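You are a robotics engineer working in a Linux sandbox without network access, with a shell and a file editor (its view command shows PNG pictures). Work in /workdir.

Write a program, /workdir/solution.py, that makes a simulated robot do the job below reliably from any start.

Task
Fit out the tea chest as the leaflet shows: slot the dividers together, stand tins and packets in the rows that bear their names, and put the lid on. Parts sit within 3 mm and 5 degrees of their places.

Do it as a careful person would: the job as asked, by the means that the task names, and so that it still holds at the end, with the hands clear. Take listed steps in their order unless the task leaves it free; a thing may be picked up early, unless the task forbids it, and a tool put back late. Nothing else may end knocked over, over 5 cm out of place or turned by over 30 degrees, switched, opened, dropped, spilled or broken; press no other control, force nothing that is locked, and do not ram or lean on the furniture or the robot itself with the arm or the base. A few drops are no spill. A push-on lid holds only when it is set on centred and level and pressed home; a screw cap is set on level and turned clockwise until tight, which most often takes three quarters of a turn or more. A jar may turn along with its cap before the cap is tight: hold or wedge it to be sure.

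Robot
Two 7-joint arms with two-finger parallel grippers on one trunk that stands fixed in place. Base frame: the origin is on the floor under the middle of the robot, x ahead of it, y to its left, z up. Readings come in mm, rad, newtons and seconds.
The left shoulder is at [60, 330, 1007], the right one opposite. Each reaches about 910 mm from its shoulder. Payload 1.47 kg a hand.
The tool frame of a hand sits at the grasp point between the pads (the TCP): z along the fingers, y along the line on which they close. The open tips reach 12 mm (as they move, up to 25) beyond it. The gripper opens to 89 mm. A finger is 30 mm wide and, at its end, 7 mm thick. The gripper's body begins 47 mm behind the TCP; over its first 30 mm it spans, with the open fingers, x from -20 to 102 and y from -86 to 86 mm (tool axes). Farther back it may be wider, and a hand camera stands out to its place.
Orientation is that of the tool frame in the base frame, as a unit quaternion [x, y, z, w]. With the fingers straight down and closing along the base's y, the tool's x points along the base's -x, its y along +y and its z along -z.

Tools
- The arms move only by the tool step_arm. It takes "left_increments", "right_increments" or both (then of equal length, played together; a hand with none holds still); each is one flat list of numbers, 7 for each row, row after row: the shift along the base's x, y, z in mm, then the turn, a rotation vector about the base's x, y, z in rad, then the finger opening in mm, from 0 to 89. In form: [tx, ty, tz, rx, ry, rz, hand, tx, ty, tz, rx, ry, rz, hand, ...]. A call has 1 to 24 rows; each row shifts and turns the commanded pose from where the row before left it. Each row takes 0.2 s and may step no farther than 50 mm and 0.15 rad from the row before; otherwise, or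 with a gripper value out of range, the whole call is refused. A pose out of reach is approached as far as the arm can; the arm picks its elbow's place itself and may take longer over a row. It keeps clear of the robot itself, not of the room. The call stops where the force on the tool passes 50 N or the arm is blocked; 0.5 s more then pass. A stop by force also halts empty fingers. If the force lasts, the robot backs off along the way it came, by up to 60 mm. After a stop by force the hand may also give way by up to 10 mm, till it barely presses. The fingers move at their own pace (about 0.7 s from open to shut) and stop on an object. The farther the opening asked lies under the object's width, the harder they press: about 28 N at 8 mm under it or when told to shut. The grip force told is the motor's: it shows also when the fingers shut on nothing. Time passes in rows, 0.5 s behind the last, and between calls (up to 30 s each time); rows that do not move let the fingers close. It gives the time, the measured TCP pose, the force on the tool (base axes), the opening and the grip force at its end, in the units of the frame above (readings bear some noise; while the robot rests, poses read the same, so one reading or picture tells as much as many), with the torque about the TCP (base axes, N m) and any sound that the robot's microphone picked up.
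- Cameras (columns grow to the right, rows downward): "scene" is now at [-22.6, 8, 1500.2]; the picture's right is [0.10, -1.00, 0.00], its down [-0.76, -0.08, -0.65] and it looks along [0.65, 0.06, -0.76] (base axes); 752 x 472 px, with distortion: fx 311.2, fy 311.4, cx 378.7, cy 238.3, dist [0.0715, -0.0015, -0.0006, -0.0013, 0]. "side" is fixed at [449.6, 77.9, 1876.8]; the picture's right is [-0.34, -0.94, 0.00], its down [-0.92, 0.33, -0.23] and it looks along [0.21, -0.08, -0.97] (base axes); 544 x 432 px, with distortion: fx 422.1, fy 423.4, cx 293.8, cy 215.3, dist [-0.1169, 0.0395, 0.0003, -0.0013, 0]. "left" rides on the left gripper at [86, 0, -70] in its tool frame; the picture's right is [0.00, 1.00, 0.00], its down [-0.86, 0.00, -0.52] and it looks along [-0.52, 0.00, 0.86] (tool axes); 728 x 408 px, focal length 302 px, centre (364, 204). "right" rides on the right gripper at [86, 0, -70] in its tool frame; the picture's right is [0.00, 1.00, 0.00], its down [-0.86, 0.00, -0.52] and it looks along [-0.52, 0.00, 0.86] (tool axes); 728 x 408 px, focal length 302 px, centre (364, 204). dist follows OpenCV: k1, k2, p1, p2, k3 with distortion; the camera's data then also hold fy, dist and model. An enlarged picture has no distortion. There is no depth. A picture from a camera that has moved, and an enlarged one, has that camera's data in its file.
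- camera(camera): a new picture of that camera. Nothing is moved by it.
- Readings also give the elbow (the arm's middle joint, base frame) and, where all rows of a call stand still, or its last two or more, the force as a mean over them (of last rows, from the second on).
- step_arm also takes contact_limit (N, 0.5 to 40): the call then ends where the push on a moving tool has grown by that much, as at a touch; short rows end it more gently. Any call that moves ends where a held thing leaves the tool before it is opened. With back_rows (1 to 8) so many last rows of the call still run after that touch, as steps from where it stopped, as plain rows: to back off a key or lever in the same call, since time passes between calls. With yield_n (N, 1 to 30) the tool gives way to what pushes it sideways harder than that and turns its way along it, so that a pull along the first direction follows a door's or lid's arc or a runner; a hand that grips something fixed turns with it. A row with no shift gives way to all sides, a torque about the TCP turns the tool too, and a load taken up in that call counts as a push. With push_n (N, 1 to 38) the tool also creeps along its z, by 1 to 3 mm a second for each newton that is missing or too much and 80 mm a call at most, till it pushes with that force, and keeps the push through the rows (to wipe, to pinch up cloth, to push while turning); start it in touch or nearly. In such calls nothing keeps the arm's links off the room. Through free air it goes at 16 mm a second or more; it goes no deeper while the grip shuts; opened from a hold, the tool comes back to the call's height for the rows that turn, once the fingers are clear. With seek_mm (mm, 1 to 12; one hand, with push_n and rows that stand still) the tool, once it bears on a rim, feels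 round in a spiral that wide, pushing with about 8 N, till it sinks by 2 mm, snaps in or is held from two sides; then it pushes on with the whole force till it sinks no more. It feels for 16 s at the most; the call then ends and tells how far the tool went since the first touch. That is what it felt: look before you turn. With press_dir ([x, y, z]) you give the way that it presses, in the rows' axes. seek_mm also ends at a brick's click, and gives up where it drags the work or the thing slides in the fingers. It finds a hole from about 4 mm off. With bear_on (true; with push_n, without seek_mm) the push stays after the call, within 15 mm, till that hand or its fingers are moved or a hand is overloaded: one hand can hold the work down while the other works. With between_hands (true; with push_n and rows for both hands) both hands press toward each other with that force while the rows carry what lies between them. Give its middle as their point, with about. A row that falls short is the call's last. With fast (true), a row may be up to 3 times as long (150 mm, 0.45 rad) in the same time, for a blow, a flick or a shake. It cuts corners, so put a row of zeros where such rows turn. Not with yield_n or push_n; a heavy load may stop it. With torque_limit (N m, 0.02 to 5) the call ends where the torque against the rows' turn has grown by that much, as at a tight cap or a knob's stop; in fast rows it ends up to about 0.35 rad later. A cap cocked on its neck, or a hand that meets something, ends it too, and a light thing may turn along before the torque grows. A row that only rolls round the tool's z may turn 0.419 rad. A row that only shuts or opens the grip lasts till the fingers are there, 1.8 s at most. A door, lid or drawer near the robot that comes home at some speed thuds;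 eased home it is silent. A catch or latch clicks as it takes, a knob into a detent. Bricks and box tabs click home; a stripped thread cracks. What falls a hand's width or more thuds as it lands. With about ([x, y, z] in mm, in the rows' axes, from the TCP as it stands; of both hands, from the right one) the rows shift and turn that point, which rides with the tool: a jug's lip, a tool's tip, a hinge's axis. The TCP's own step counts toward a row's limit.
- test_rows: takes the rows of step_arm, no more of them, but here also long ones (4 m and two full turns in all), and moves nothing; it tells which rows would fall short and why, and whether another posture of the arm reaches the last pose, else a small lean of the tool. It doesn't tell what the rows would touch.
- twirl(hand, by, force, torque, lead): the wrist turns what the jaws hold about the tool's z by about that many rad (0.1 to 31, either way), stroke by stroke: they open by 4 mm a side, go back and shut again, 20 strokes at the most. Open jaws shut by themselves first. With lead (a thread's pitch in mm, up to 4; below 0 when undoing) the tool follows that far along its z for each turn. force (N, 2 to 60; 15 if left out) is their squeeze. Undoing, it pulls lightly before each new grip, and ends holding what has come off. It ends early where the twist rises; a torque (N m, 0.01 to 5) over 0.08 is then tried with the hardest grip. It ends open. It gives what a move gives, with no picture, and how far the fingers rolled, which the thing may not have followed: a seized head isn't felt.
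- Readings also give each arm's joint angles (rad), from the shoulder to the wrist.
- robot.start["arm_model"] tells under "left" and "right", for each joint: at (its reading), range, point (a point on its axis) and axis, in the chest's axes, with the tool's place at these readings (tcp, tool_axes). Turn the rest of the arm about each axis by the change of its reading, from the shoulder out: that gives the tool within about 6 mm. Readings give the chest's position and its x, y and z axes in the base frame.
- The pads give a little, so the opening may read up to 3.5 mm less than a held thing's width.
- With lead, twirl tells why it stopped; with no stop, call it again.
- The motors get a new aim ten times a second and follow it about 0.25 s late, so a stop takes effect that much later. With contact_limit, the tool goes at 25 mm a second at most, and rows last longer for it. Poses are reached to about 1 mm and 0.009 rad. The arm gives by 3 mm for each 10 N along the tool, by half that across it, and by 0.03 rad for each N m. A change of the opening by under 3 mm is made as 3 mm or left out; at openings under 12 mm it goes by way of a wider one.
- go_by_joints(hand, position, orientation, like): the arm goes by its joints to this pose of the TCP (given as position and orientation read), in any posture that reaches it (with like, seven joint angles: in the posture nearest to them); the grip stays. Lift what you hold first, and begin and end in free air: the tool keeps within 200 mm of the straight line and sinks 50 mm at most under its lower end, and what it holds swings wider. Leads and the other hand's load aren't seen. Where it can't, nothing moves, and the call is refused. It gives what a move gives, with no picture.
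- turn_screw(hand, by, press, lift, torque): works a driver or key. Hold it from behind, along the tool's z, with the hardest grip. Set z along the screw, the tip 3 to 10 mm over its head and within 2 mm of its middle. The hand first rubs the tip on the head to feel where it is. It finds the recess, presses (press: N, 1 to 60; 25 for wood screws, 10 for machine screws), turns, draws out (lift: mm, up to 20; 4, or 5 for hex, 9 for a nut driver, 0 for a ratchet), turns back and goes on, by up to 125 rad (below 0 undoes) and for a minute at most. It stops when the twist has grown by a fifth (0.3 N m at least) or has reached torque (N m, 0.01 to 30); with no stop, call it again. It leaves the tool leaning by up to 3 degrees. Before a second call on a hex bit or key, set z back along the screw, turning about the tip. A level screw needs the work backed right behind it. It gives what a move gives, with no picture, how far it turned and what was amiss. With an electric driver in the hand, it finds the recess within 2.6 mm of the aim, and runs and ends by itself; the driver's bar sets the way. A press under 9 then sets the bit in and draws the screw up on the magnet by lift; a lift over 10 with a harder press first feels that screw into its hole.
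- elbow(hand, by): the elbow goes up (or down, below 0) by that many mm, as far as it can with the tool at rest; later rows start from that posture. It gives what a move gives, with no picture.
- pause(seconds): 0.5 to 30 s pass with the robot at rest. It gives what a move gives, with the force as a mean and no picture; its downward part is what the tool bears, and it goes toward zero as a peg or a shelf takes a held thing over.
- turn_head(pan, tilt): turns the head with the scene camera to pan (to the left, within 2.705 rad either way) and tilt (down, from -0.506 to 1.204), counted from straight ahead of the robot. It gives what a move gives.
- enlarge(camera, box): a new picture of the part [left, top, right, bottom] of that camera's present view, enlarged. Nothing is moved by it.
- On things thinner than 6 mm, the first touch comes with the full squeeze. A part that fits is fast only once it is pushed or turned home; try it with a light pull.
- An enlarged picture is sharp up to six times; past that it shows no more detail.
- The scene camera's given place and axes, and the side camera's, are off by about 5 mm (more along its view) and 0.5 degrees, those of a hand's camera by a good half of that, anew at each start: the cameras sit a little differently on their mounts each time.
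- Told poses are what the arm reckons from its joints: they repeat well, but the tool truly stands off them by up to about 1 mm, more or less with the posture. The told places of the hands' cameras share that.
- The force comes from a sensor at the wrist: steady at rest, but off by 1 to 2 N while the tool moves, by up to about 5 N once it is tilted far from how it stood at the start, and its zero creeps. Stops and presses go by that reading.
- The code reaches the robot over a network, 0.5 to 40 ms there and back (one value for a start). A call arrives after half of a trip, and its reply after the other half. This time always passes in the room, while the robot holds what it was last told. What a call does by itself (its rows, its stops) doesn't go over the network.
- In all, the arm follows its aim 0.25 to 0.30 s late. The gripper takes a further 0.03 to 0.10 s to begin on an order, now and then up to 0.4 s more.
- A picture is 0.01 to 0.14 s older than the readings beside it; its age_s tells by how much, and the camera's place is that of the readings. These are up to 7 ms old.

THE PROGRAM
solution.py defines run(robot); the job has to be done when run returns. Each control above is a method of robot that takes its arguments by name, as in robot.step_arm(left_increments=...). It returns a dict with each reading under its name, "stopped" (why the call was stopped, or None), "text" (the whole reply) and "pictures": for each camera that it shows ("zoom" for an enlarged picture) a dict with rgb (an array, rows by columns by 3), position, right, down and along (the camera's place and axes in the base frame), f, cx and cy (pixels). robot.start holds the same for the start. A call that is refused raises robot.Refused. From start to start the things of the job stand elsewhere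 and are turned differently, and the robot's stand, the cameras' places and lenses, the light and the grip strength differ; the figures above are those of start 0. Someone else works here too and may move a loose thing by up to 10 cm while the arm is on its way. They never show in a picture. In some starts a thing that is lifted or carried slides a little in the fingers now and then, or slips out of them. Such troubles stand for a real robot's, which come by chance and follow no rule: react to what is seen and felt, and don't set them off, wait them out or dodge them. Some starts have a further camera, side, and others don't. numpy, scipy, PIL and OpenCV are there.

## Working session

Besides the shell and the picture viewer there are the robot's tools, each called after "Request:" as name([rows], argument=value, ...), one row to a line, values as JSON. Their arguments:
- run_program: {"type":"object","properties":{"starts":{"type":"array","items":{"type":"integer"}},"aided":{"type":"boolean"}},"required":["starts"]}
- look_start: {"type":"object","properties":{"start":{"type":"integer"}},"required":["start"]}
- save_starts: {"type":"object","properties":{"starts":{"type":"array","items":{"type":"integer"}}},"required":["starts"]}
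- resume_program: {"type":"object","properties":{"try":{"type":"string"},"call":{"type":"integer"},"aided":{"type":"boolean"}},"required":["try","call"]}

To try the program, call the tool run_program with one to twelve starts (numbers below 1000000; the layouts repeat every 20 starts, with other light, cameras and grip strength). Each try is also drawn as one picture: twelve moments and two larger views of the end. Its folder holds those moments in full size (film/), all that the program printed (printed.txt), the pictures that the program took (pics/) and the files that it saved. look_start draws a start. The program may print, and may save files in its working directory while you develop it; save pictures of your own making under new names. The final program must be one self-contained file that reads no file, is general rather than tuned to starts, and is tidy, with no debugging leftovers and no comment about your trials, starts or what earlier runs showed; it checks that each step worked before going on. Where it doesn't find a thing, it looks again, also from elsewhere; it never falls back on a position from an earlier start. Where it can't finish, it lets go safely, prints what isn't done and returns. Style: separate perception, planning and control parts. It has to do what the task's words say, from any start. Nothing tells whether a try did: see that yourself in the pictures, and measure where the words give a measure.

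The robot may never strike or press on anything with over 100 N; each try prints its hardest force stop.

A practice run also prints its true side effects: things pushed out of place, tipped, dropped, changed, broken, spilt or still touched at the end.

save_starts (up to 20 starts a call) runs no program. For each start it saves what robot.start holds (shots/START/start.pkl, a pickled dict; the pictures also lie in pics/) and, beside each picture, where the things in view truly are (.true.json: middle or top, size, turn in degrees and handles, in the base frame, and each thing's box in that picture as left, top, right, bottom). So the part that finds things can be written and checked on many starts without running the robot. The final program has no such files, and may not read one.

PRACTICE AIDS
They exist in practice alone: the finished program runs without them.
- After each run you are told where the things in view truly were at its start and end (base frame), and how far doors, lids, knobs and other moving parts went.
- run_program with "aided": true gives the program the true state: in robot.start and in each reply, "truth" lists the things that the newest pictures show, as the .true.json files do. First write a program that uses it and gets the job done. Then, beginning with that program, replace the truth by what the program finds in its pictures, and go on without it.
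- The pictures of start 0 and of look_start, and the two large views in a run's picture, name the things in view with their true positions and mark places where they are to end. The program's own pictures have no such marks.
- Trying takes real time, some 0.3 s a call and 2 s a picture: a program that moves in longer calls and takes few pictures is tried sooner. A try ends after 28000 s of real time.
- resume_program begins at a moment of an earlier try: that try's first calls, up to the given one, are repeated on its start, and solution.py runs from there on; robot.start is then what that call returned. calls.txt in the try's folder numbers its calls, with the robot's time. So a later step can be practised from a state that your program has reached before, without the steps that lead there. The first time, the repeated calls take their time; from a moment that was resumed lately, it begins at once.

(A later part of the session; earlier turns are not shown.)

```bash
cd /workdir; cut -c1-260 runs/003_start0/printed.txt; cat > dev/mont.py <<'EOF'
import sys,cv2,numpy as np
out=sys.argv[1]; cols=int(sys.argv[2]); ims=[]
for f in sys.argv[3:]:
    im=cv2.imread(f); 
    if ims and im.shape!=ims[0].shape: im=cv2.resize(im,ims[0].shape[1::-1])
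    cv2.putText(im,f.split('/')[-1][:-4],(5,18),0,0.55,(255,0,255),2); ims.append(im)
while len(ims)%cols: ims.append(ims[0]*0)
cv2.imwrite(out,np.vstack([np.hstack(ims[i:i+cols]) for i in range(0,len(ims),cols)]))
EOF
cd runs/003_start0; python3 ../../dev/mont.py ../../v/a.png 2 x_chest_top.png x_groove_l.png x_chest_close.png x_groove_close.png x_long_top.png x_long_hold.png x_long_tilt.png x_long_hold2.png
python3 ../../dev/mont.py ../../v/b.png 2 x_short_top.png x_short_hold.png x_short_side.png x_short_side_z.png x_lid_top.png x_lid_side.png x_knob.png x_groove_r.png
python3 ../../dev/mont.py ../../v/c.png 2 x_fing89.png x_fingz89.png x_fingz45.png x_fingz8.png x_fing_side.png x_fingz_side.png x_own45.png x_own8.png
```

```text
 left 3.0 [430.2 300.7 999.9] err [ 0.2  0.7 -0.1] [-0.004 -0.001  0.006] F [0.1, 0.0, 0.2] M [-0.01, 0.01, 0.0] op 88.7 0.1 q [0.202, -0.356, -0.11, 2.299, -0.038, 1.196, -1.452] None []
 left 6.1 [500.  301.5 980.3] err [0.  1.5 0.3] [ 0.001 -0.001  0.004] F [0.1, -0.1, -0.1] M [0.02, 0.01, 0.02] op 88.7 0.0 q [-0.068, -0.339, 0.136, 2.463, 0.03, 0.665, 0.054] None []
 right 9.1 [ 430.  -300.3  999.1] err [ 0.  -0.3 -0.9] [-0.001  0.002 -0.004] F [-0.1, 0.2, 0.3] M [-0.04, -0.01, 0.0] op 88.7 0.1 q [0.901, -0.478, -0.698, 2.29, -0.319, 1.246, -1.199] None []
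 right 12.1 [ 499.4 -300.5  979.4] err [-0.6 -0.5 -0.6] [-0.003  0.001  0.004] F [-0.1, 0.2, 0.1] M [-0.02, -0.01, 0.0] op 88.7 0.1 q [0.524, -0.367, -0.428, 2.456, -0.29, 0.693, 0.284] None []
 left 15.5 [639.3  60.8 899.5] err [-0.7  0.8 -0.5] [-0.001 -0.004  0.002] F [0.4, -0.3, -0.1] M [0.03, 0.05, 0.03] op 88.7 0.0 q [0.183, 0.398, 0.307, 1.904, -0.808, 0.476, 1.098] None []
pause  left 17.1 [639.3  60.6 899.7] err [-0.7  0.6 -0.3] [-0.002 -0.004  0.001] F [0.3, -0.3, 0.0] M [0.03, 0.04, 0.03] op 88.7 0.0 q [0.183, 0.398, 0.307, 1.904, -0.808, 0.478, 1.098] None []
 left 18.8 [679.3 141.1 800. ] err [-0.7  1.1  0. ] [-0.001 -0.004  0.002] F [0.1, -0.4, -0.1] M [0.04, 0.02, 0.04] op 88.7 0.1 q [0.147, 0.607, 0.124, 1.878, -0.997, 0.225, 1.162] None []
pause  left 20.3 [679.3 140.9 800.2] err [-0.7  0.9  0.2] [-0.001 -0.004  0.002] F [0.2, -0.4, -0.1] M [0.03, 0.02, 0.03] op 88.7 0.0 q [0.147, 0.606, 0.124, 1.878, -0.995, 0.225, 1.162] None []
 left 22.1 [759.2  90.3 830.5] err [-0.8  0.3  0.5] [-0.004 -0.     0.   ] F [0.2, -0.4, -0.1] M [0.04, 0.02, 0.06] op 88.7 0.0 q [0.384, 0.78, -0.11, 1.552, -1.206, 0.168, 1.478] None []
pause  left 23.7 [759.1  90.4 830.4] err [-0.9  0.4  0.4] [-0.004 -0.     0.   ] F [0.5, -0.4, -0.1] M [0.04, 0.05, 0.06] op 88.7 0.0 q [0.384, 0.78, -0.11, 1.552, -1.206, 0.168, 1.478] None []
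 left 25.4 [759.2  91.2 800.4] err [-0.8  1.2  0.4] [-0.003  0.001  0.001] F [0.5, -0.6, 0.1] M [0.05, 0.06, 0.11] op 88.7 0.1 q [0.567, 0.862, -0.246, 1.532, -2.351, 0.393, 2.745] None []
pause  left 26.9 [759.3  91.3 800.5] err [-0.7  1.3  0.5] [-0.003  0.001  0.001] F [0.6, -0.5, 0.0] M [0.04, 0.05, 0.1] op 88.7 0.0 q [0.567, 0.862, -0.244, 1.532, -2.349, 0.393, 2.744] None []
 left 28.9 [639.9 201.  900.1] err [-0.1  1.   0.1] [ 0.    -0.004  0.   ] F [0.2, -0.1, 0.0] M [0.03, 0.03, 0.04] op 88.7 0.2 q [0.991, 0.848, -1.236, 1.607, -2.042, -0.805, 2.618] None []
 left 31.0 [519.9 280.8 800.5] err [-0.1  0.8  0.5] [0.003 0.001 0.003] F [0.5, -0.3, -0.1] M [0.03, 0.06, 0.03] op 88.7 0.2 q [0.094, 0.234, -0.136, 2.339, -2.168, -0.052, 2.152] None []
pause  left 32.6 [519.8 280.8 800.4] err [-0.2  0.8  0.4] [0.003 0.001 0.003] F [0.5, -0.2, 0.1] M [0.02, 0.08, 0.02] op 88.7 0.1 q [0.094, 0.234, -0.138, 2.339, -2.166, -0.052, 2.15] None []
 left 34.9 [429.6 300.3 759.6] err [-0.4  0.3 -0.4] [-0.001  0.002  0.004] F [0.5, -0.8, -0.1] M [0.04, 0.01, 0.14] op 88.7 0.0 q [-0.182, 0.475, 0.272, 2.976, -3.047, 1.609, 3.044] None []
pause  left 36.4 [429.6 300.6 759.6] err [-0.4  0.6 -0.4] [-0.001  0.002  0.004] F [0.8, -0.7, -0.1] M [0.04, 0.02, 0.12] op 88.7 0.0 q [-0.182, 0.475, 0.272, 2.976, -3.046, 1.609, 3.044] None []
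 left 37.5 [433.8 300.1 790.7] err [-1.620e+01  1.000e-01 -1.093e+02] [-0.001 -0.604  0.002] F [0.7, -0.8, -0.1] M [0.06, 0.04, 0.13] op 88.7 0.0 q [-0.604, 0.094, 0.723, 2.978, -2.99, 1.061, 3.06] None ['left hand out of reach, approached as far as the arm ca
 left 40.6 [700.3 345.4 900.1] err [0.3 0.4 0.1] [-0.003  0.001 -0.003] F [0.4, -0.2, -0.1] M [0.01, 0.05, 0.03] op 88.7 0.1 q [-0.672, 0.463, 0.66, 1.96, -0.674, 0.325, 0.449] None []
pause  left 42.1 [700.3 345.4 900. ] err [0.3 0.4 0. ] [-0.003  0.001 -0.003] F [0.4, -0.2, -0.1] M [0.0, 0.05, 0.02] op 88.7 0.1 q [-0.67, 0.463, 0.658, 1.96, -0.674, 0.325, 0.45] None []
 left 44.6 [599.8 345.4 860.2] err [-0.2  0.4  0.2] [-0.003  0.002  0.   ] F [0.8, -0.4, -0.1] M [0.02, 0.04, 0.08] op 88.7 0.0 q [0.323, 0.658, -0.41, 2.545, -0.098, -1.251, 0.264] None []
pause  left 46.1 [599.9 345.3 860.1] err [-0.1  0.3  0.1] [-0.003  0.002 -0.002] F [0.6, -0.5, 0.0] M [0.03, 0.05, 0.09] op 88.7 0.0 q [0.323, 0.658, -0.41, 2.545, -0.098, -1.251, 0.264] None []
 left 50.2 [520.9 100.  949.7] err [ 0.9  0.  -0.3] [0.001 0.001 0.003] F [0.1, 0.2, 0.0] M [-0.03, 0.02, 0.01] op 88.7 0.0 q [0.693, 0.803, -0.522, 1.004, -2.772, -1.419, 1.827] None []
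 right 54.1 [518.9 -80.3 900. ] err [-1.1 -0.3  0. ] [ 0.002 -0.    -0.005] F [-0.2, 0.0, 0.2] M [-0.02, -0.08, 0.06] op 88.7 0.1 q [1.895, -2.016, -1.831, 2.135, 0.012, 0.691, -1.967] None []
 left 55.7 [520.7 100.1 949.5] err [ 0.7  0.1 -0.5] [0.001 0.001 0.003] F [0.1, 0.4, 0.0] M [-0.07, 0.01, 0.01] op 88.7 0.0 q [0.693, 0.803, -0.522, 1.005, -2.772, -1.419, 1.827] None []
 left 57.8 [520.7 100.1 949.5] err [ 0.7  0.1 -0.5] [0.001 0.001 0.003] F [0.0, 0.2, -0.1] M [-0.03, 0.0, 0.01] op 44.9 0.1 q [0.693, 0.803, -0.522, 1.005, -2.772, -1.419, 1.827] None []
 left 60.0 [520.7 100.1 949.5] err [ 0.7  0.1 -0.5] [0.001 0.001 0.003] F [0.1, 0.2, 0.1] M [-0.04, 0.01, 0.01] op 7.1 0.0 q [0.693, 0.803, -0.522, 1.005, -2.772, -1.419, 1.827] None []
 left 63.5 [520.  100.1 949.6] err [ 0.   0.1 -0.4] [-0.006  0.002 -0.002] F [-0.1, 0.1, -0.2] M [-0.02, -0.01, 0.01] op 30.3 0.0 q [0.962, 1.061, -1.34, 1.096, -2.121, -1.618, 3.054] None []
```

View /workdir/v/a.png

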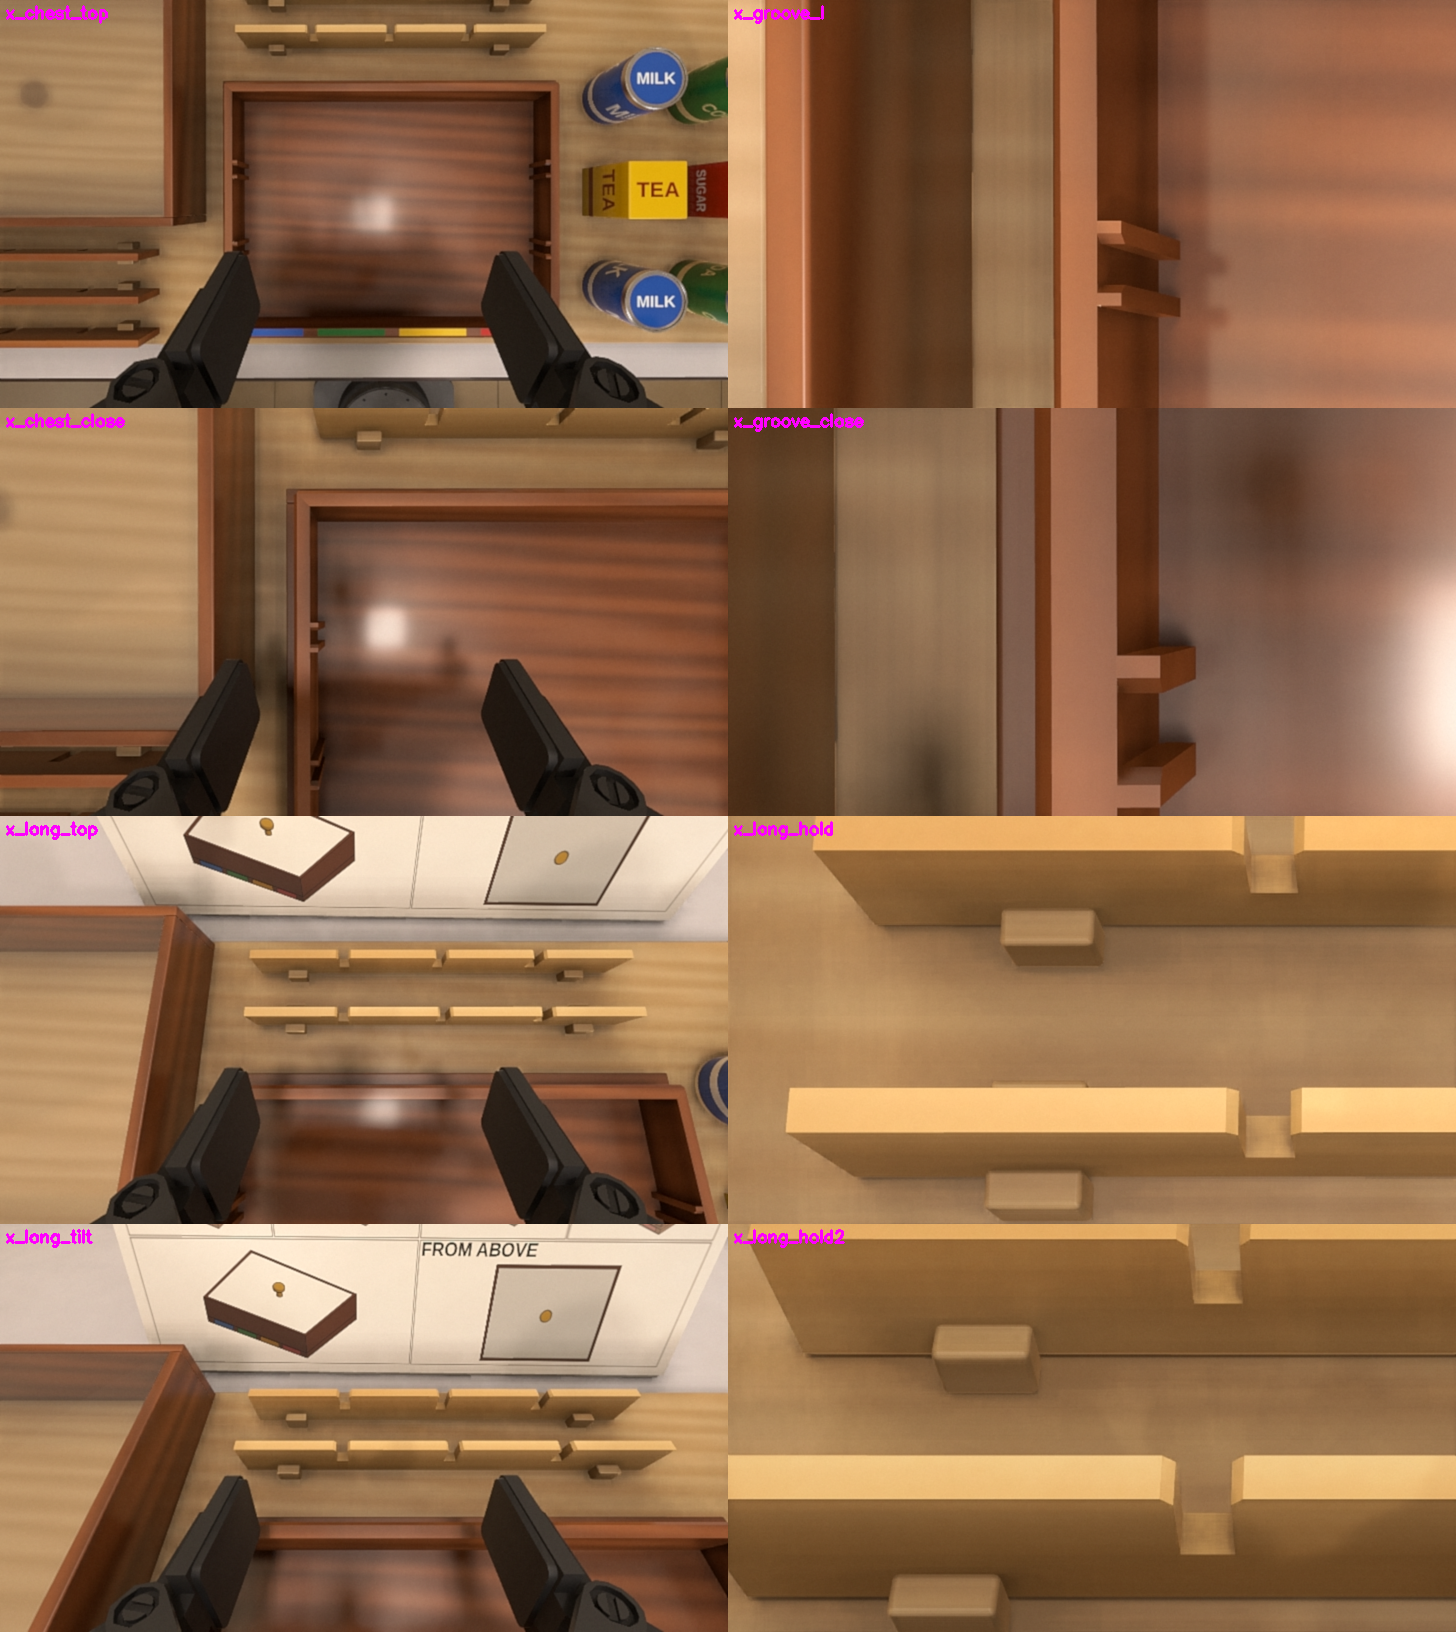

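View /workdir/v/b.png

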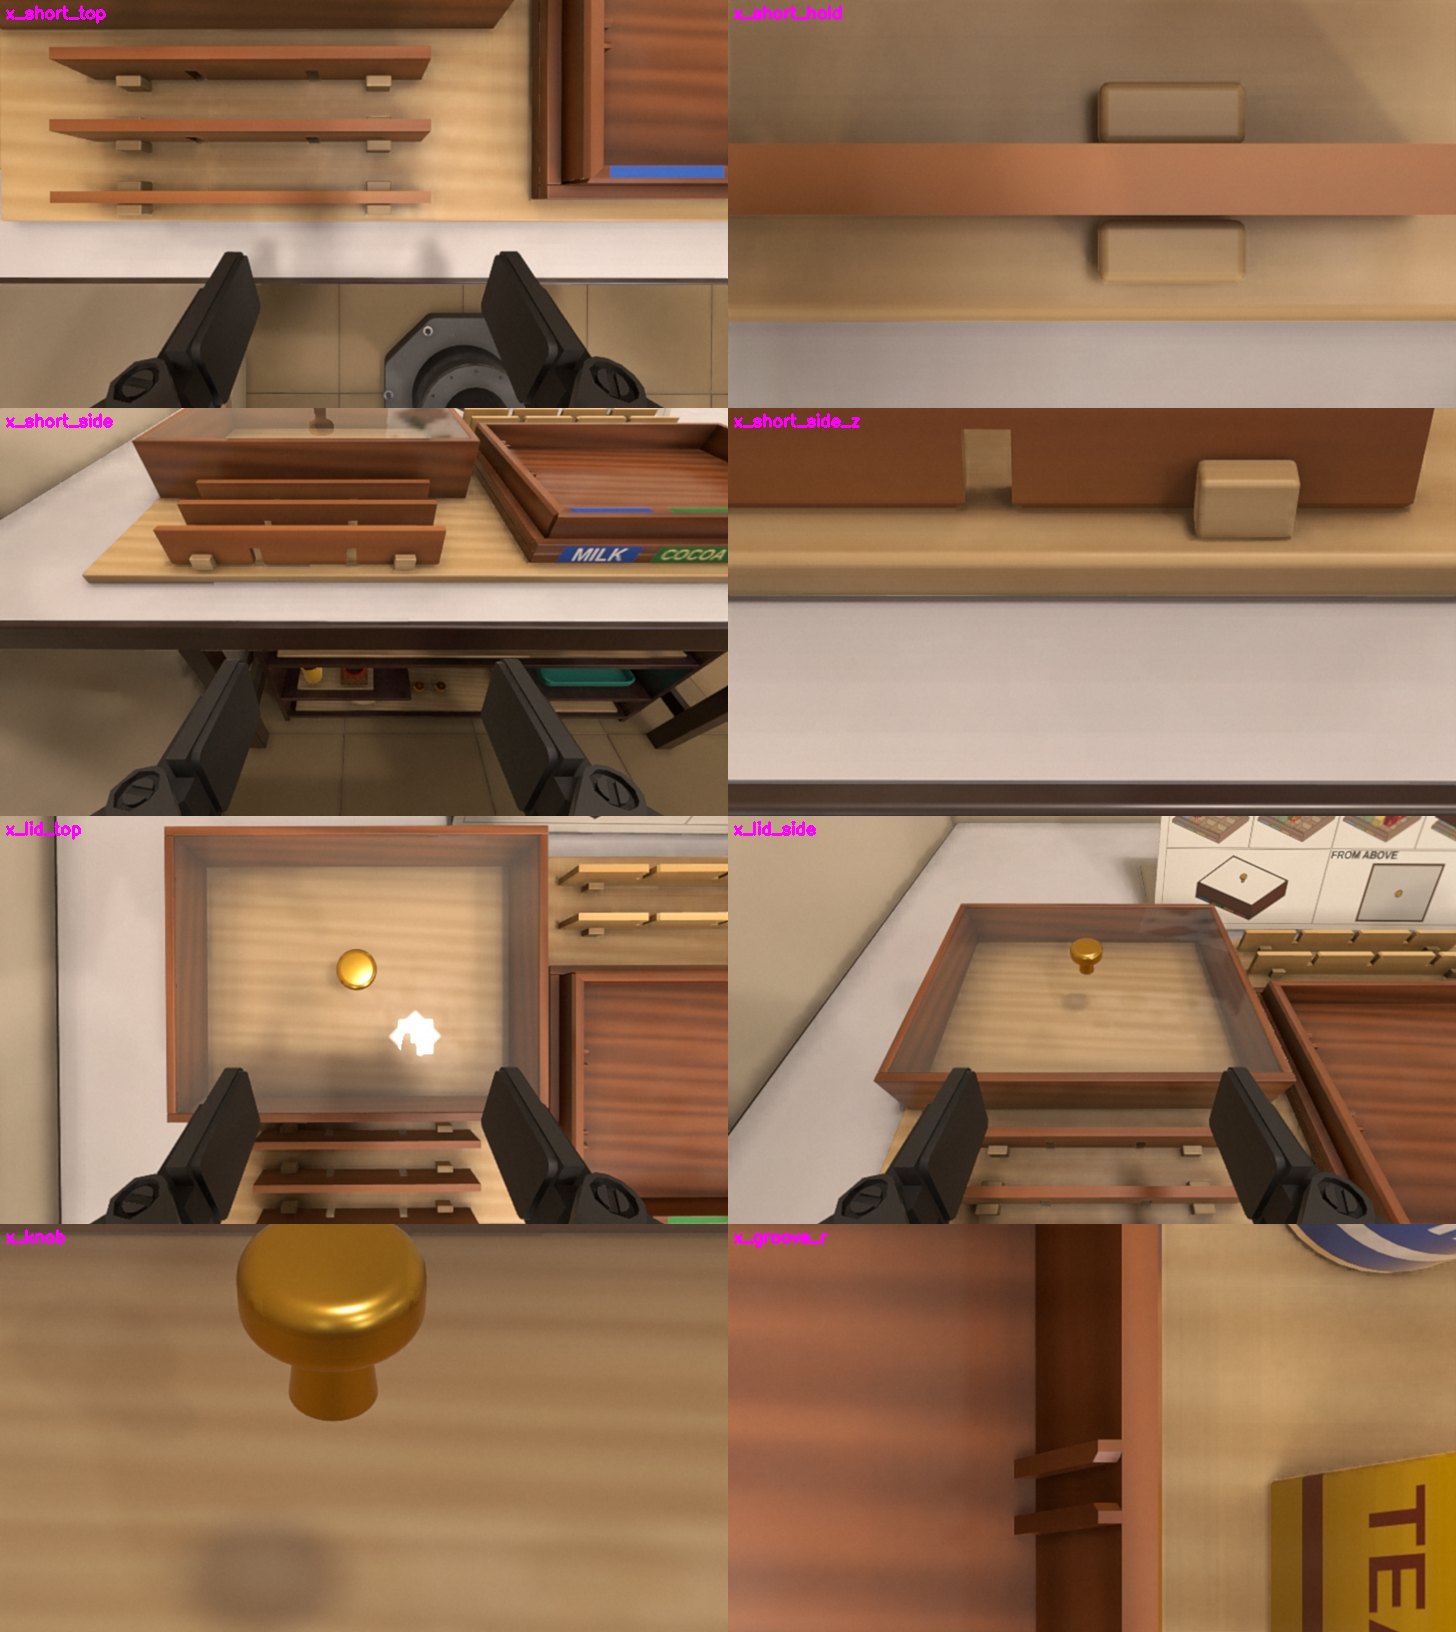

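View /workdir/v/c.png

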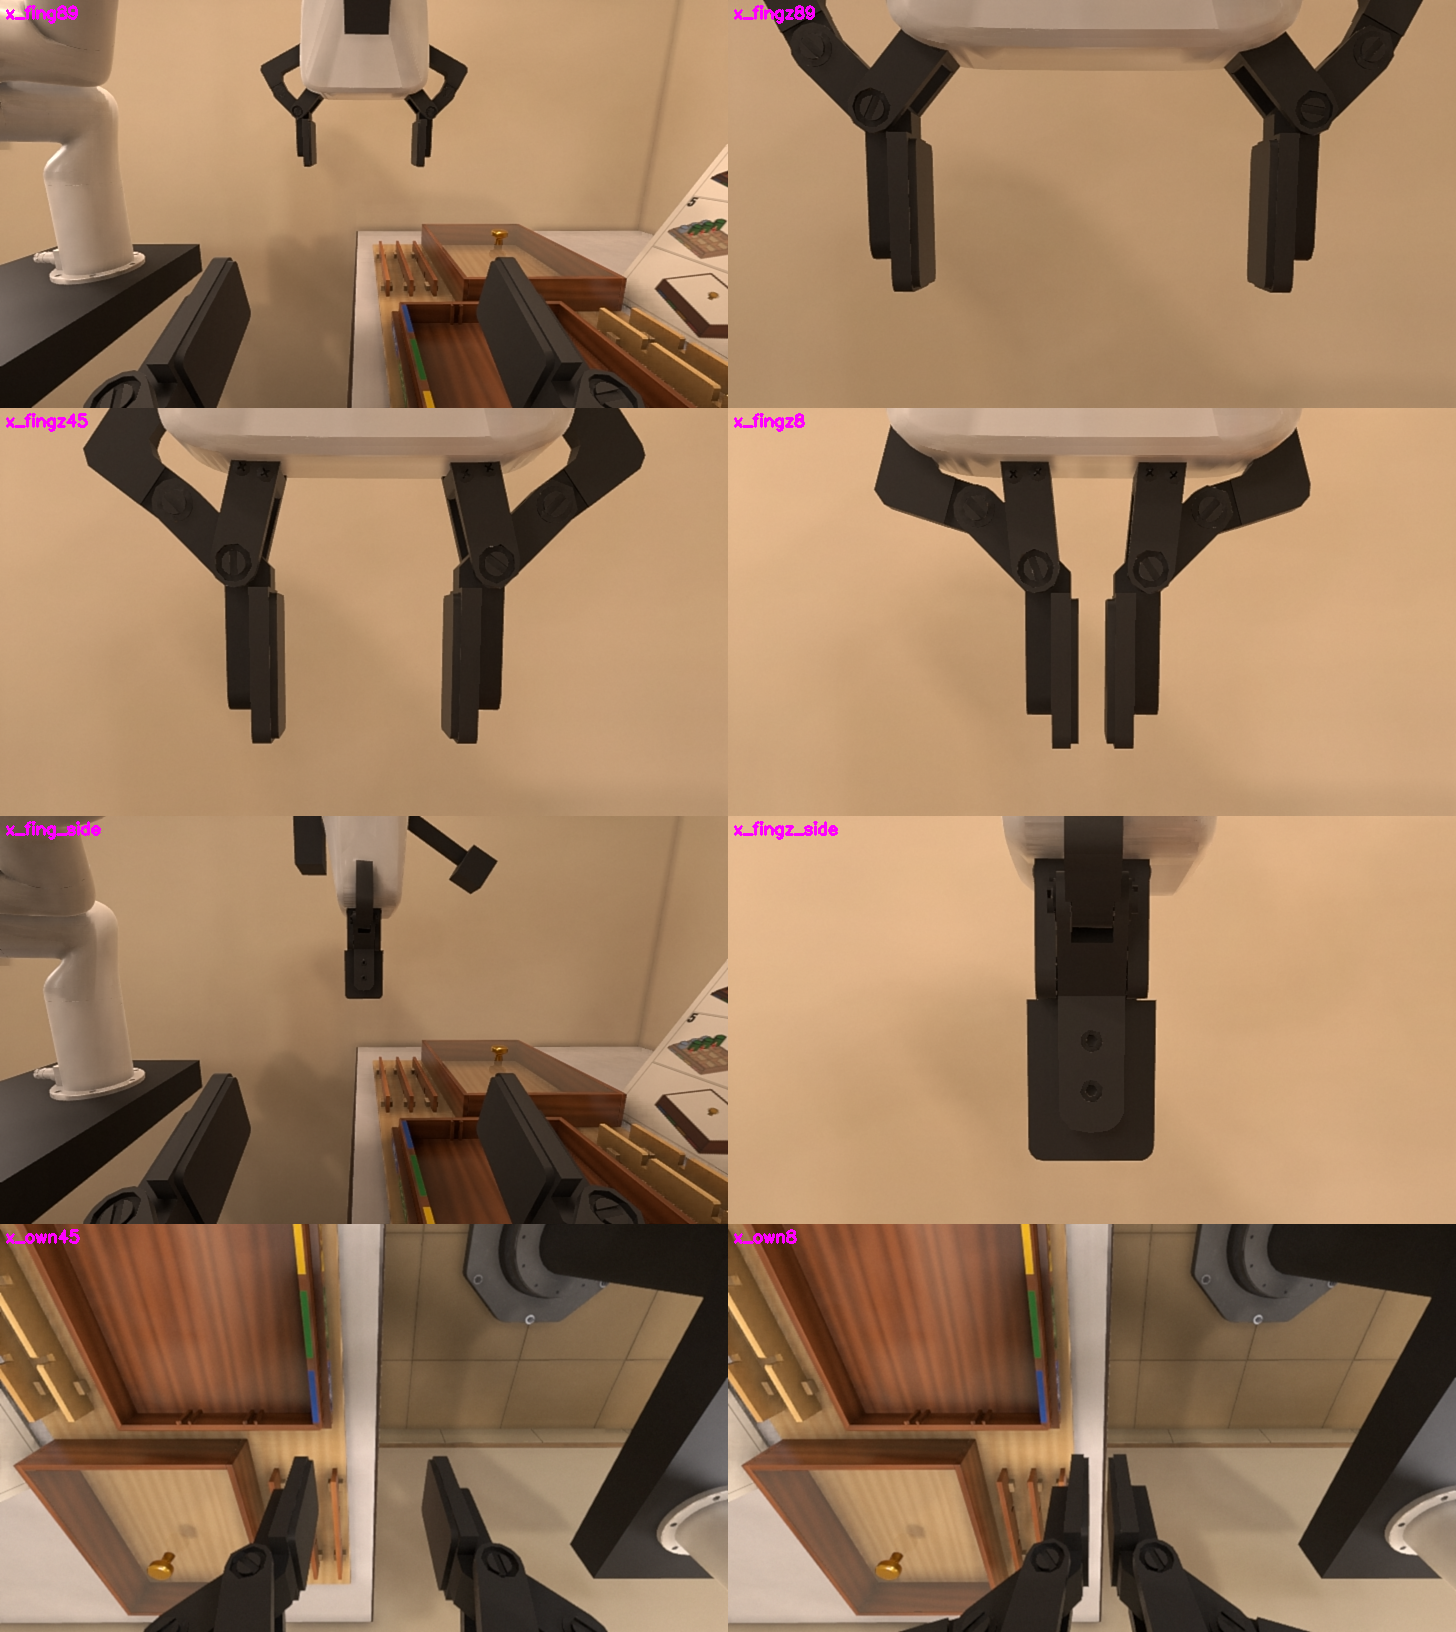

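```bash
cd /workdir; cat > dev/core.py <<'EOF'
import numpy as np, cv2
from scipy.spatial.transform import Rotation as Rot
from scipy.optimize import least_squares

class View:
    def __init__(s, pic, cam='left'):
        rgb=pic['rgb']; s.cam=cam
        s.f=pic['f']; s.c=np.array([pic['cx'],pic['cy']],float)
        s.p0=np.array(pic['position'],float)
        s.R0=Rot.from_matrix(np.array([pic['right'],pic['down'],pic['along']],float).T).as_matrix()
        s.rgb=rgb; s.img=cv2.GaussianBlur(rgb.astype(np.float32),(0,0),0.7)
        s.H,s.W=rgb.shape[:2]; s.set(np.zeros(6))
    def set(s,m):
        s.p=s.p0+s.R0@m[:3]; s.R=s.R0@Rot.from_rotvec(m[3:]*1e-3).as_matrix()
    def proj(s,P):
        q=(np.asarray(P,float)-s.p)@s.R
        return s.c+s.f*q[...,:2]/np.maximum(q[...,2:],1e-3)
    def ray(s,uv):
        uv=np.asarray(uv,float); q=np.concatenate([(uv-s.c)/s.f,np.ones(uv.shape[:-1]+(1,))],-1); return q@s.R.T
    def at(s,uv,z):
        d=s.ray(uv); return s.p+d*((z-s.p[2])/d[...,2:])
def hidden(eye,P,boxes,eps=0.15):
    if not len(boxes): return np.zeros(len(P),bool)
    B=np.array(boxes,float); lo=B[:,0]+eps; hi=B[:,1]-eps
    d=P-eye; d=np.where(np.abs(d)<1e-9,1e-9,d)
    t0=(lo[None]-eye)/d[:,None]; t1=(hi[None]-eye)/d[:,None]
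    a=np.minimum(t0,t1).max(2); b=np.maximum(t0,t1).min(2)
    return ((a<b)&(a<1)&(b>0)).any(1)
def find_edges(v,uv,n,L):
    s=np.arange(-L-1,L+1.01,0.5); t=np.stack([-n[:,1],n[:,0]],1)
    prof=0
    for k in(-1.5,0,1.5):
        xy=(uv+k*t)[:,None]+s[None,:,None]*n[:,None]-0.5
        prof=prof+cv2.remap(v.img,xy[...,0].astype(np.float32),xy[...,1].astype(np.float32),cv2.INTER_LINEAR,borderMode=cv2.BORDER_REPLICATE)/3
    g=np.linalg.norm(prof[:,2:]-prof[:,:-2],axis=2); s=s[1:-1]
    pk=(g[:,1:-1]>g[:,:-2])&(g[:,1:-1]>=g[:,2:])
    sc=np.where(pk,g[:,1:-1]*np.exp(-0.5*(s[1:-1]/(0.6*L))**2),0)
    i=sc.argmax(1)+1; r=np.arange(len(uv))
    a,b,c=g[r,i-1],g[r,i],g[r,i+1]
    off=s[i]+0.25*(a-c)/np.minimum(a-2*b+c,-1e-6)
    return off,np.where(sc.max(1)>0,b,0)
def rect(hx,hy,z,cx=0,cy=0):
    c=[(cx-hx,cy-hy,z),(cx+hx,cy-hy,z),(cx+hx,cy+hy,z),(cx-hx,cy+hy,z)]
    return [(c[i],c[(i+1)%4]) for i in range(4)]
def box(x0,x1,y0,y1,z0,z1): return [(x0,y0,z0),(x1,y1,z1)]
EOF
cat > dev/m1.py <<'EOF'
import sys,pickle; sys.path.insert(0,'dev')
from core import *
log=pickle.load(open('runs/003_start0/log.pkl','rb'))
V={l['name']:View(l['pic']) for l in log}
for l in log[:12]:
    p=np.array(l['st']['left_position']); R=Rot.from_quat(l['st']['left_orientation']).as_matrix(); v=V[l['name']]
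    print(l['name'],np.round(R.T@(v.p-p),2),np.round(Rot.from_matrix(R.T@v.R).as_euler('ZYX',degrees=True),2),np.round((R.T@v.R)[:,2],4),v.f,v.c,v.p)
def tri(obs):
    A=0;b=0
    for n,uv in obs:
        d=V[n].ray(np.array(uv)+0.5); d/=np.linalg.norm(d); M=np.eye(3)-np.outer(d,d); A=A+M; b=b+M@V[n].p
    return np.round(np.linalg.solve(A,b),1)
print('long end top',tri([('long_top',(244,201)),('chest_top',(235,34)),('long_tilt',(234,225))]))
print('chest inner top far left',tri([('chest_top',(232,92)),('chest_close',(311,98)),('lid_top',(583,162))]))
print('chest floor far left',tri([('chest_top',(243,101)),('chest_close',(319,113))]))
print('base far left',tri([('chest_top',(223,82)),('chest_close',(287,81)),('lid_top',(549,150))]))
print('lid top near right',tri([('lid_top',(549,305)),('lid_side',(1298-728,265))]))
print('lid top near left',tri([('lid_top',(167,305)),('lid_side',(874-728,264))]))
print('lid top far left',tri([('lid_top',(165,11)),('lid_side',(961-728,88))]))
print('lid top far right',tri([('lid_top',(548,10)),('lid_side',(1215-728,88))]))
print('knob',tri([('lid_top',(356,153)),('lid_side',(1086-728,132))]))
v=V['chest_top']
for uv in ((232,92),(550,92),(223,82),(558,82),(300,327),(300,337),(300,342)): print(uv,v.at(np.array(uv)+.5,764))
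EOF
python3 dev/m1.py
```

```text
chest_top [ 86.23   0.51 -70.52] [ 90.03  -0.12 -31.19] [-0.5178 -0.0022  0.8555] 301.9 [364. 204.] [ 676.5   60.4 1004.7]
groove_l [ 86.23   0.51 -70.52] [ 90.03  -0.12 -31.19] [-0.5178 -0.0022  0.8555] 1465.1 [1009.5  432.1] [ 676.5   60.4 1004.7]
groove_r [ 86.23   0.51 -70.52] [ 90.03  -0.12 -31.19] [-0.5178 -0.0022  0.8555] 1449.0 [-504.8  427.2] [ 676.5   60.4 1004.7]
chest_close [ 86.42   0.23 -70.64] [ 9.00e+01 -2.00e-02 -3.12e+01] [-5.181e-01 -2.000e-04  8.553e-01] 301.9 [364. 204.] [716.6 140.8 905.4]
groove_close [ 86.42   0.23 -70.64] [ 9.00e+01 -2.00e-02 -3.12e+01] [-5.181e-01 -2.000e-04  8.553e-01] 1559.0 [668.7 191.1] [716.6 140.8 905.4]
long_top [ 86.51   0.3  -70.46] [ 89.99  -0.13 -31.2 ] [-0.518  -0.0018  0.8554] 301.9 [364. 204.] [770.4  90.6 941.4]
long_hold [ 86.51   0.3  -70.46] [ 89.99  -0.13 -31.2 ] [-0.518  -0.0018  0.8554] 1465.1 [640.6 335. ] [770.4  90.6 941.4]
long_tilt [ 86.35   0.38 -70.3 ] [ 8.997e+01 -5.000e-02 -3.118e+01] [-5.177e-01 -4.000e-04  8.555e-01] 301.9 [364. 204.] [732.2  91.2 908.5]
long_hold2 [ 86.35   0.38 -70.3 ] [ 8.997e+01 -5.000e-02 -3.118e+01] [-5.177e-01 -4.000e-04  8.555e-01] 1465.1 [582.4 170. ] [732.2  91.2 908.5]
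short_top [ 8.619e+01  7.000e-02 -7.039e+01] [ 89.92   0.   -31.19] [-5.178e-01  7.000e-04  8.555e-01] 301.9 [364. 204.] [557.5 280.5 905.1]
short_hold [ 8.619e+01  7.000e-02 -7.039e+01] [ 89.92   0.   -31.19] [-5.178e-01  7.000e-04  8.555e-01] 1772.3 [358.1 218.7] [557.5 280.5 905.1]
short_side [ 86.54   0.39 -70.4 ] [ 9.001e+01 -7.000e-02 -3.113e+01] [-0.517  -0.0012  0.856 ] 301.9 [364. 204.] [384.2 300.1 861.5]
long end top [817.6 166.2 755.7]
chest inner top far left [768.5 166.8 759.2]
chest floor far left [765.1 164.7 743.7]
base far left [783.  182.8 741.2]
lid top near right [660.1 204.3 777.9]
lid top near left [660.3 493.7 777.4]
lid top far left [880.4 493.3 778.9]
lid top far right [881.5 205.8 779.2]
knob [770.7 350.1 803.7]
(232, 92) [765.31248809 165.35397539 764.        ]
(550, 92) [765.84785014 -88.2424772  764.        ]
(223, 82) [773.27212263 172.54670058 764.        ]
(558, 82) [773.83877364 -94.61094752 764.        ]
(300, 327) [578.08114449 110.74493181 764.        ]
(300, 337) [570.11221494 110.72815704 764.        ]
(300, 342) [566.12784907 110.71976986 764.        ]
```

```bash
cd /workdir; cat > dev/m2.py <<'EOF'
import sys,pickle; sys.path.insert(0,'dev')
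from core import *
np.set_printoptions(suppress=True,precision=2,linewidth=150)
log=pickle.load(open('runs/003_start0/log.pkl','rb'))
V={l['name']:View(l['pic']) for l in log if l['cam']=='left' and not l['name'].startswith('own')}
P=dict(cx=671.5,cy=40,ix=96,iy=129,ht=33,hf=12,t=5.7,ch=1.4,chz=1.4,bx=110.5,by=143.5,hb=12,rx=33,rg=4.7,rw=2,rp=4,hr=33,
       lx=771,ly=349,lox=110.5,loy=143.5,lt=6,lh=50,Ll=128.5,Ls=95,sl=66,sw=4.9,ss=33,ssw=3.4,ssh=14)
def model(P):
    g=type('G',(),P); E=[];B=[]; z=728
    c=dict(cx=g.cx,cy=g.cy)
    E+=rect(g.ix,g.iy,z+g.ht,**c)+rect(g.ix,g.iy,z+g.hf,**c)+rect(g.ix+g.t,g.iy+g.t,z+g.ht,**c)+rect(g.ix+g.t+g.ch,g.iy+g.t+g.ch,z+g.ht-g.chz,**c)+rect(g.ix+g.t+g.ch,g.iy+g.t+g.ch,z+g.hb,**c)+rect(g.bx,g.by,z+g.hb,**c)+rect(g.bx,g.by,z,**c)
    B+=[box(g.cx-g.bx,g.cx+g.bx,g.cy-g.by,g.cy+g.by,z,z+min(g.hb,g.hf))]
    for T,h in((g.t,g.ht),(g.t+g.ch,g.ht-g.chz)):
      for s in(-1,1):
        a,b=sorted((g.cx+s*g.ix,g.cx+s*(g.ix+T))); B+=[box(a,b,g.cy-g.iy-T,g.cy+g.iy+T,z,z+h)]
        a,b=sorted((g.cy+s*g.iy,g.cy+s*(g.iy+T))); B+=[box(g.cx-g.ix-T,g.cx+g.ix+T,a,b,z,z+h)]
    for sx in(-1,1):
      for sy in(-1,1):
        for k in(-1,1):
            E+=rect(g.rw/2,g.rp/2,z+g.hr,g.cx+sx*g.rx+k*(g.rg+g.rw/2),g.cy+sy*(g.iy-g.rp/2))
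    c=dict(cx=g.lx,cy=g.ly)
    E+=rect(g.lox,g.loy,z+g.lh,**c)+rect(g.lox-g.lt,g.loy-g.lt,z+g.lh,**c)+rect(g.lox,g.loy,z,**c)
    B+=[box(g.lx-g.lox,g.lx+g.lox,g.ly-g.loy,g.ly+g.loy,z,z+g.lh)]
    for x in(819,859):
        ys=[-g.Ll,-g.sl-g.sw,-g.sl+g.sw,-g.sw,g.sw,g.sl-g.sw,g.sl+g.sw,g.Ll]
        for i in range(0,8,2):
            E+=rect(3,(ys[i+1]-ys[i])/2,756,x,40+(ys[i+1]+ys[i])/2)
        B+=[box(x-3,x+3,40-g.Ll,40+g.Ll,z,756)]
    for x in(522,558,594):
        E+=rect(3,g.Ls,756,x,345); B+=[box(x-3,x+3,345-g.Ls,345+g.Ls,z,756)]
    for s in(-1,1):
        for k in(-1,1): E+=[((519,345+s*g.ss+k*g.ssw,z+2),(519,345+s*g.ss+k*g.ssw,z+g.ssh))]
        E+=[((519,345+s*g.ss-g.ssw,z+g.ssh),(519,345+s*g.ss+g.ssw,z+g.ssh))]
    for x in(599,684,769):
        E+=[]; B+=[box(x-24,x+24,-184,-136,z,780)]
    return np.array(E,float),B
groups=sorted({tuple(v.p0) for v in V.values()}); gi={n:groups.index(tuple(v.p0)) for n,v in V.items()}
keys=list(P); x=np.concatenate([[P[k] for k in keys],np.zeros(6),np.zeros(3*len(groups))]); x0=x.copy(); nk=len(keys)
x[nk:nk+3]=[-2,0,0]
def apply(x):
    for n,v in V.items():
        m=x[nk:nk+6].copy(); m[:3]+=v.R0.T@x[nk+6+3*gi[n]:nk+9+3*gi[n]]; v.set(m)
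    return model(dict(zip(keys,x[:nk])))
def fingers(v,uv):
    q=(uv-v.c)/v.f*301.9+[364,204]
    return (q[:,1]>245)&(np.abs(q[:,0]-370)>105)&(np.abs(q[:,0]-370)<150+(q[:,1]-245)*0.9)
for it,mm in enumerate([2.5,2,1.5,1,1,.7,.7,.5,.5]):
    E,B=apply(x); obs={}
    for n,v in V.items():
        ei=[];tt=[]
        for i,e in enumerate(E):
            k=int(min(60,max(1,np.linalg.norm(np.diff(v.proj(e),axis=0))/5))); ei+=[i]*k; tt+=list((np.arange(k)+.5)/k*.9+.05)
        ei=np.array(ei);tt=np.array(tt)[:,None]; Pt=E[ei,0]*(1-tt)+E[ei,1]*tt
        uv=v.proj(Pt); d=v.proj(Pt+0.01*(E[ei,1]-E[ei,0]))-uv; nrm=np.stack([-d[:,1],d[:,0]],1); nrm/=np.linalg.norm(nrm,axis=1,keepdims=True)+1e-12
        dep=(Pt-v.p)@v.R[:,2]
        ok=(uv[:,0]>5)&(uv[:,0]<v.W-5)&(uv[:,1]>5)&(uv[:,1]<v.H-5)&~hidden(v.p,Pt,B)&~fingers(v,uv)&(dep>20)&(dep<420)
        if not ok.any(): continue
        sc=v.f/np.median(dep[ok])
        off,g=find_edges(v,uv[ok],nrm[ok],max(2,int(mm*sc)))
        k=g>3
        obs[n]=(ei[ok][k],tt[ok][k],(uv[ok]+off[:,None]*nrm[ok])[k],nrm[ok][k],np.minimum(g[k]/12,1)*min(1,3/sc))
    def res(x):
        E,_=apply(x); r=[]
        for n,(ei,tt,q,nr,w) in obs.items():
            r.append(((V[n].proj(E[ei,0]*(1-tt)+E[ei,1]*tt)-q)*nr).sum(1)*w)
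        return np.concatenate(r+[(x[:nk]-x0[:nk])*0.1,x[nk+6:]*0.9])
    x=least_squares(res,x,loss='soft_l1',f_scale=0.3,max_nfev=8).x
    print(it,np.median(np.abs(res(x))),x[nk:nk+6])
print({k:round(float(a),2) for k,a in zip(keys,x)}); print(np.c_[groups,x[nk+6:].reshape(-1,3)])
E,B=apply(x)
for n,(ei,tt,q,nr,w) in obs.items():
    v=V[n]; im=cv2.resize(v.rgb[:,:,::-1],None,fx=2,fy=2,interpolation=cv2.INTER_CUBIC)
    for u in v.proj(E[ei,0]*(1-tt)+E[ei,1]*tt): cv2.circle(im,tuple(((u*2-.5)*16).astype(int)),14,(0,255,0),-1,cv2.LINE_AA,4)
    cv2.imwrite(f'v/o_{n}.png',im)
EOF
time python3 dev/m2.py; python3 dev/mont.py v/a.png 1 v/o_chest_close.png v/o_groove_close.png;  python3 dev/mont.py v/b.png 1 v/o_lid_top.png v/o_short_side.png
```

```text
0 0.8617881908799627 [-2.04  1.07  0.07 -0.2  -0.   -0.1 ]
1 0.4028737886161357 [-2.12  1.89 -0.32 -0.49 -0.15  0.98]
2 0.2169703527795708 [-2.65  2.41 -0.9  -0.91  0.51  3.13]
3 0.20552634423017246 [-2.67  2.39 -0.95 -1.05  0.76  3.29]
4 0.18565416042410054 [-2.74  2.17 -1.08 -1.95  1.02  3.36]
5 0.18317281112191125 [-2.77  2.11 -1.13 -2.23  1.14  3.37]
6 0.18302454989103592 [-2.79  2.09 -1.15 -2.31  1.21  3.39]
7 0.17758699366136838 [-2.79  2.09 -1.15 -2.29  1.22  3.4 ]
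8 0.1792575557448103 [-2.79  2.08 -1.16 -2.33  1.19  3.4 ]
{'cx': 668.96, 'cy': 40.28, 'ix': 95.94, 'iy': 129.05, 'ht': 33.89, 'hf': 8.09, 't': 6.18, 'ch': 0.79, 'chz': 3.44, 'bx': 110.36, 'by': 144.54, 'hb': 13.81, 'rx': 33.02, 'rg': 4.96, 'rw': 2.11, 'rp': 4.0, 'hr': 33.93, 'lx': 768.94, 'ly': 349.54, 'lox': 111.72, 'loy': 142.0, 'lt': 6.7, 'lh': 49.49, 'Ll': 128.88, 'Ls': 94.81, 'sl': 65.47, 'sw': 4.15, 'ss': 34.57, 'ssw': 3.7, 'ssh': 13.75}
[[ 384.2   300.1   861.5     0.48    0.35   -0.06]
 [ 557.5   280.5   905.1     0.27   -0.11   -0.3 ]
 [ 563.5   345.8   965.5    -0.08    0.3     0.16]
 [ 676.5    60.4  1004.7    -0.35   -0.01    0.25]
 [ 716.6   140.8   905.4     0.04    0.03   -0.13]
 [ 732.2    91.2   908.5    -0.18   -0.24    0.14]
 [ 738.1   345.6  1004.8    -0.13   -0.03   -0.04]
 [ 770.4    90.6   941.4    -0.02   -0.17    0.06]]
real	0m6.751s
user	0m10.390s
sys	0m0.197s
```

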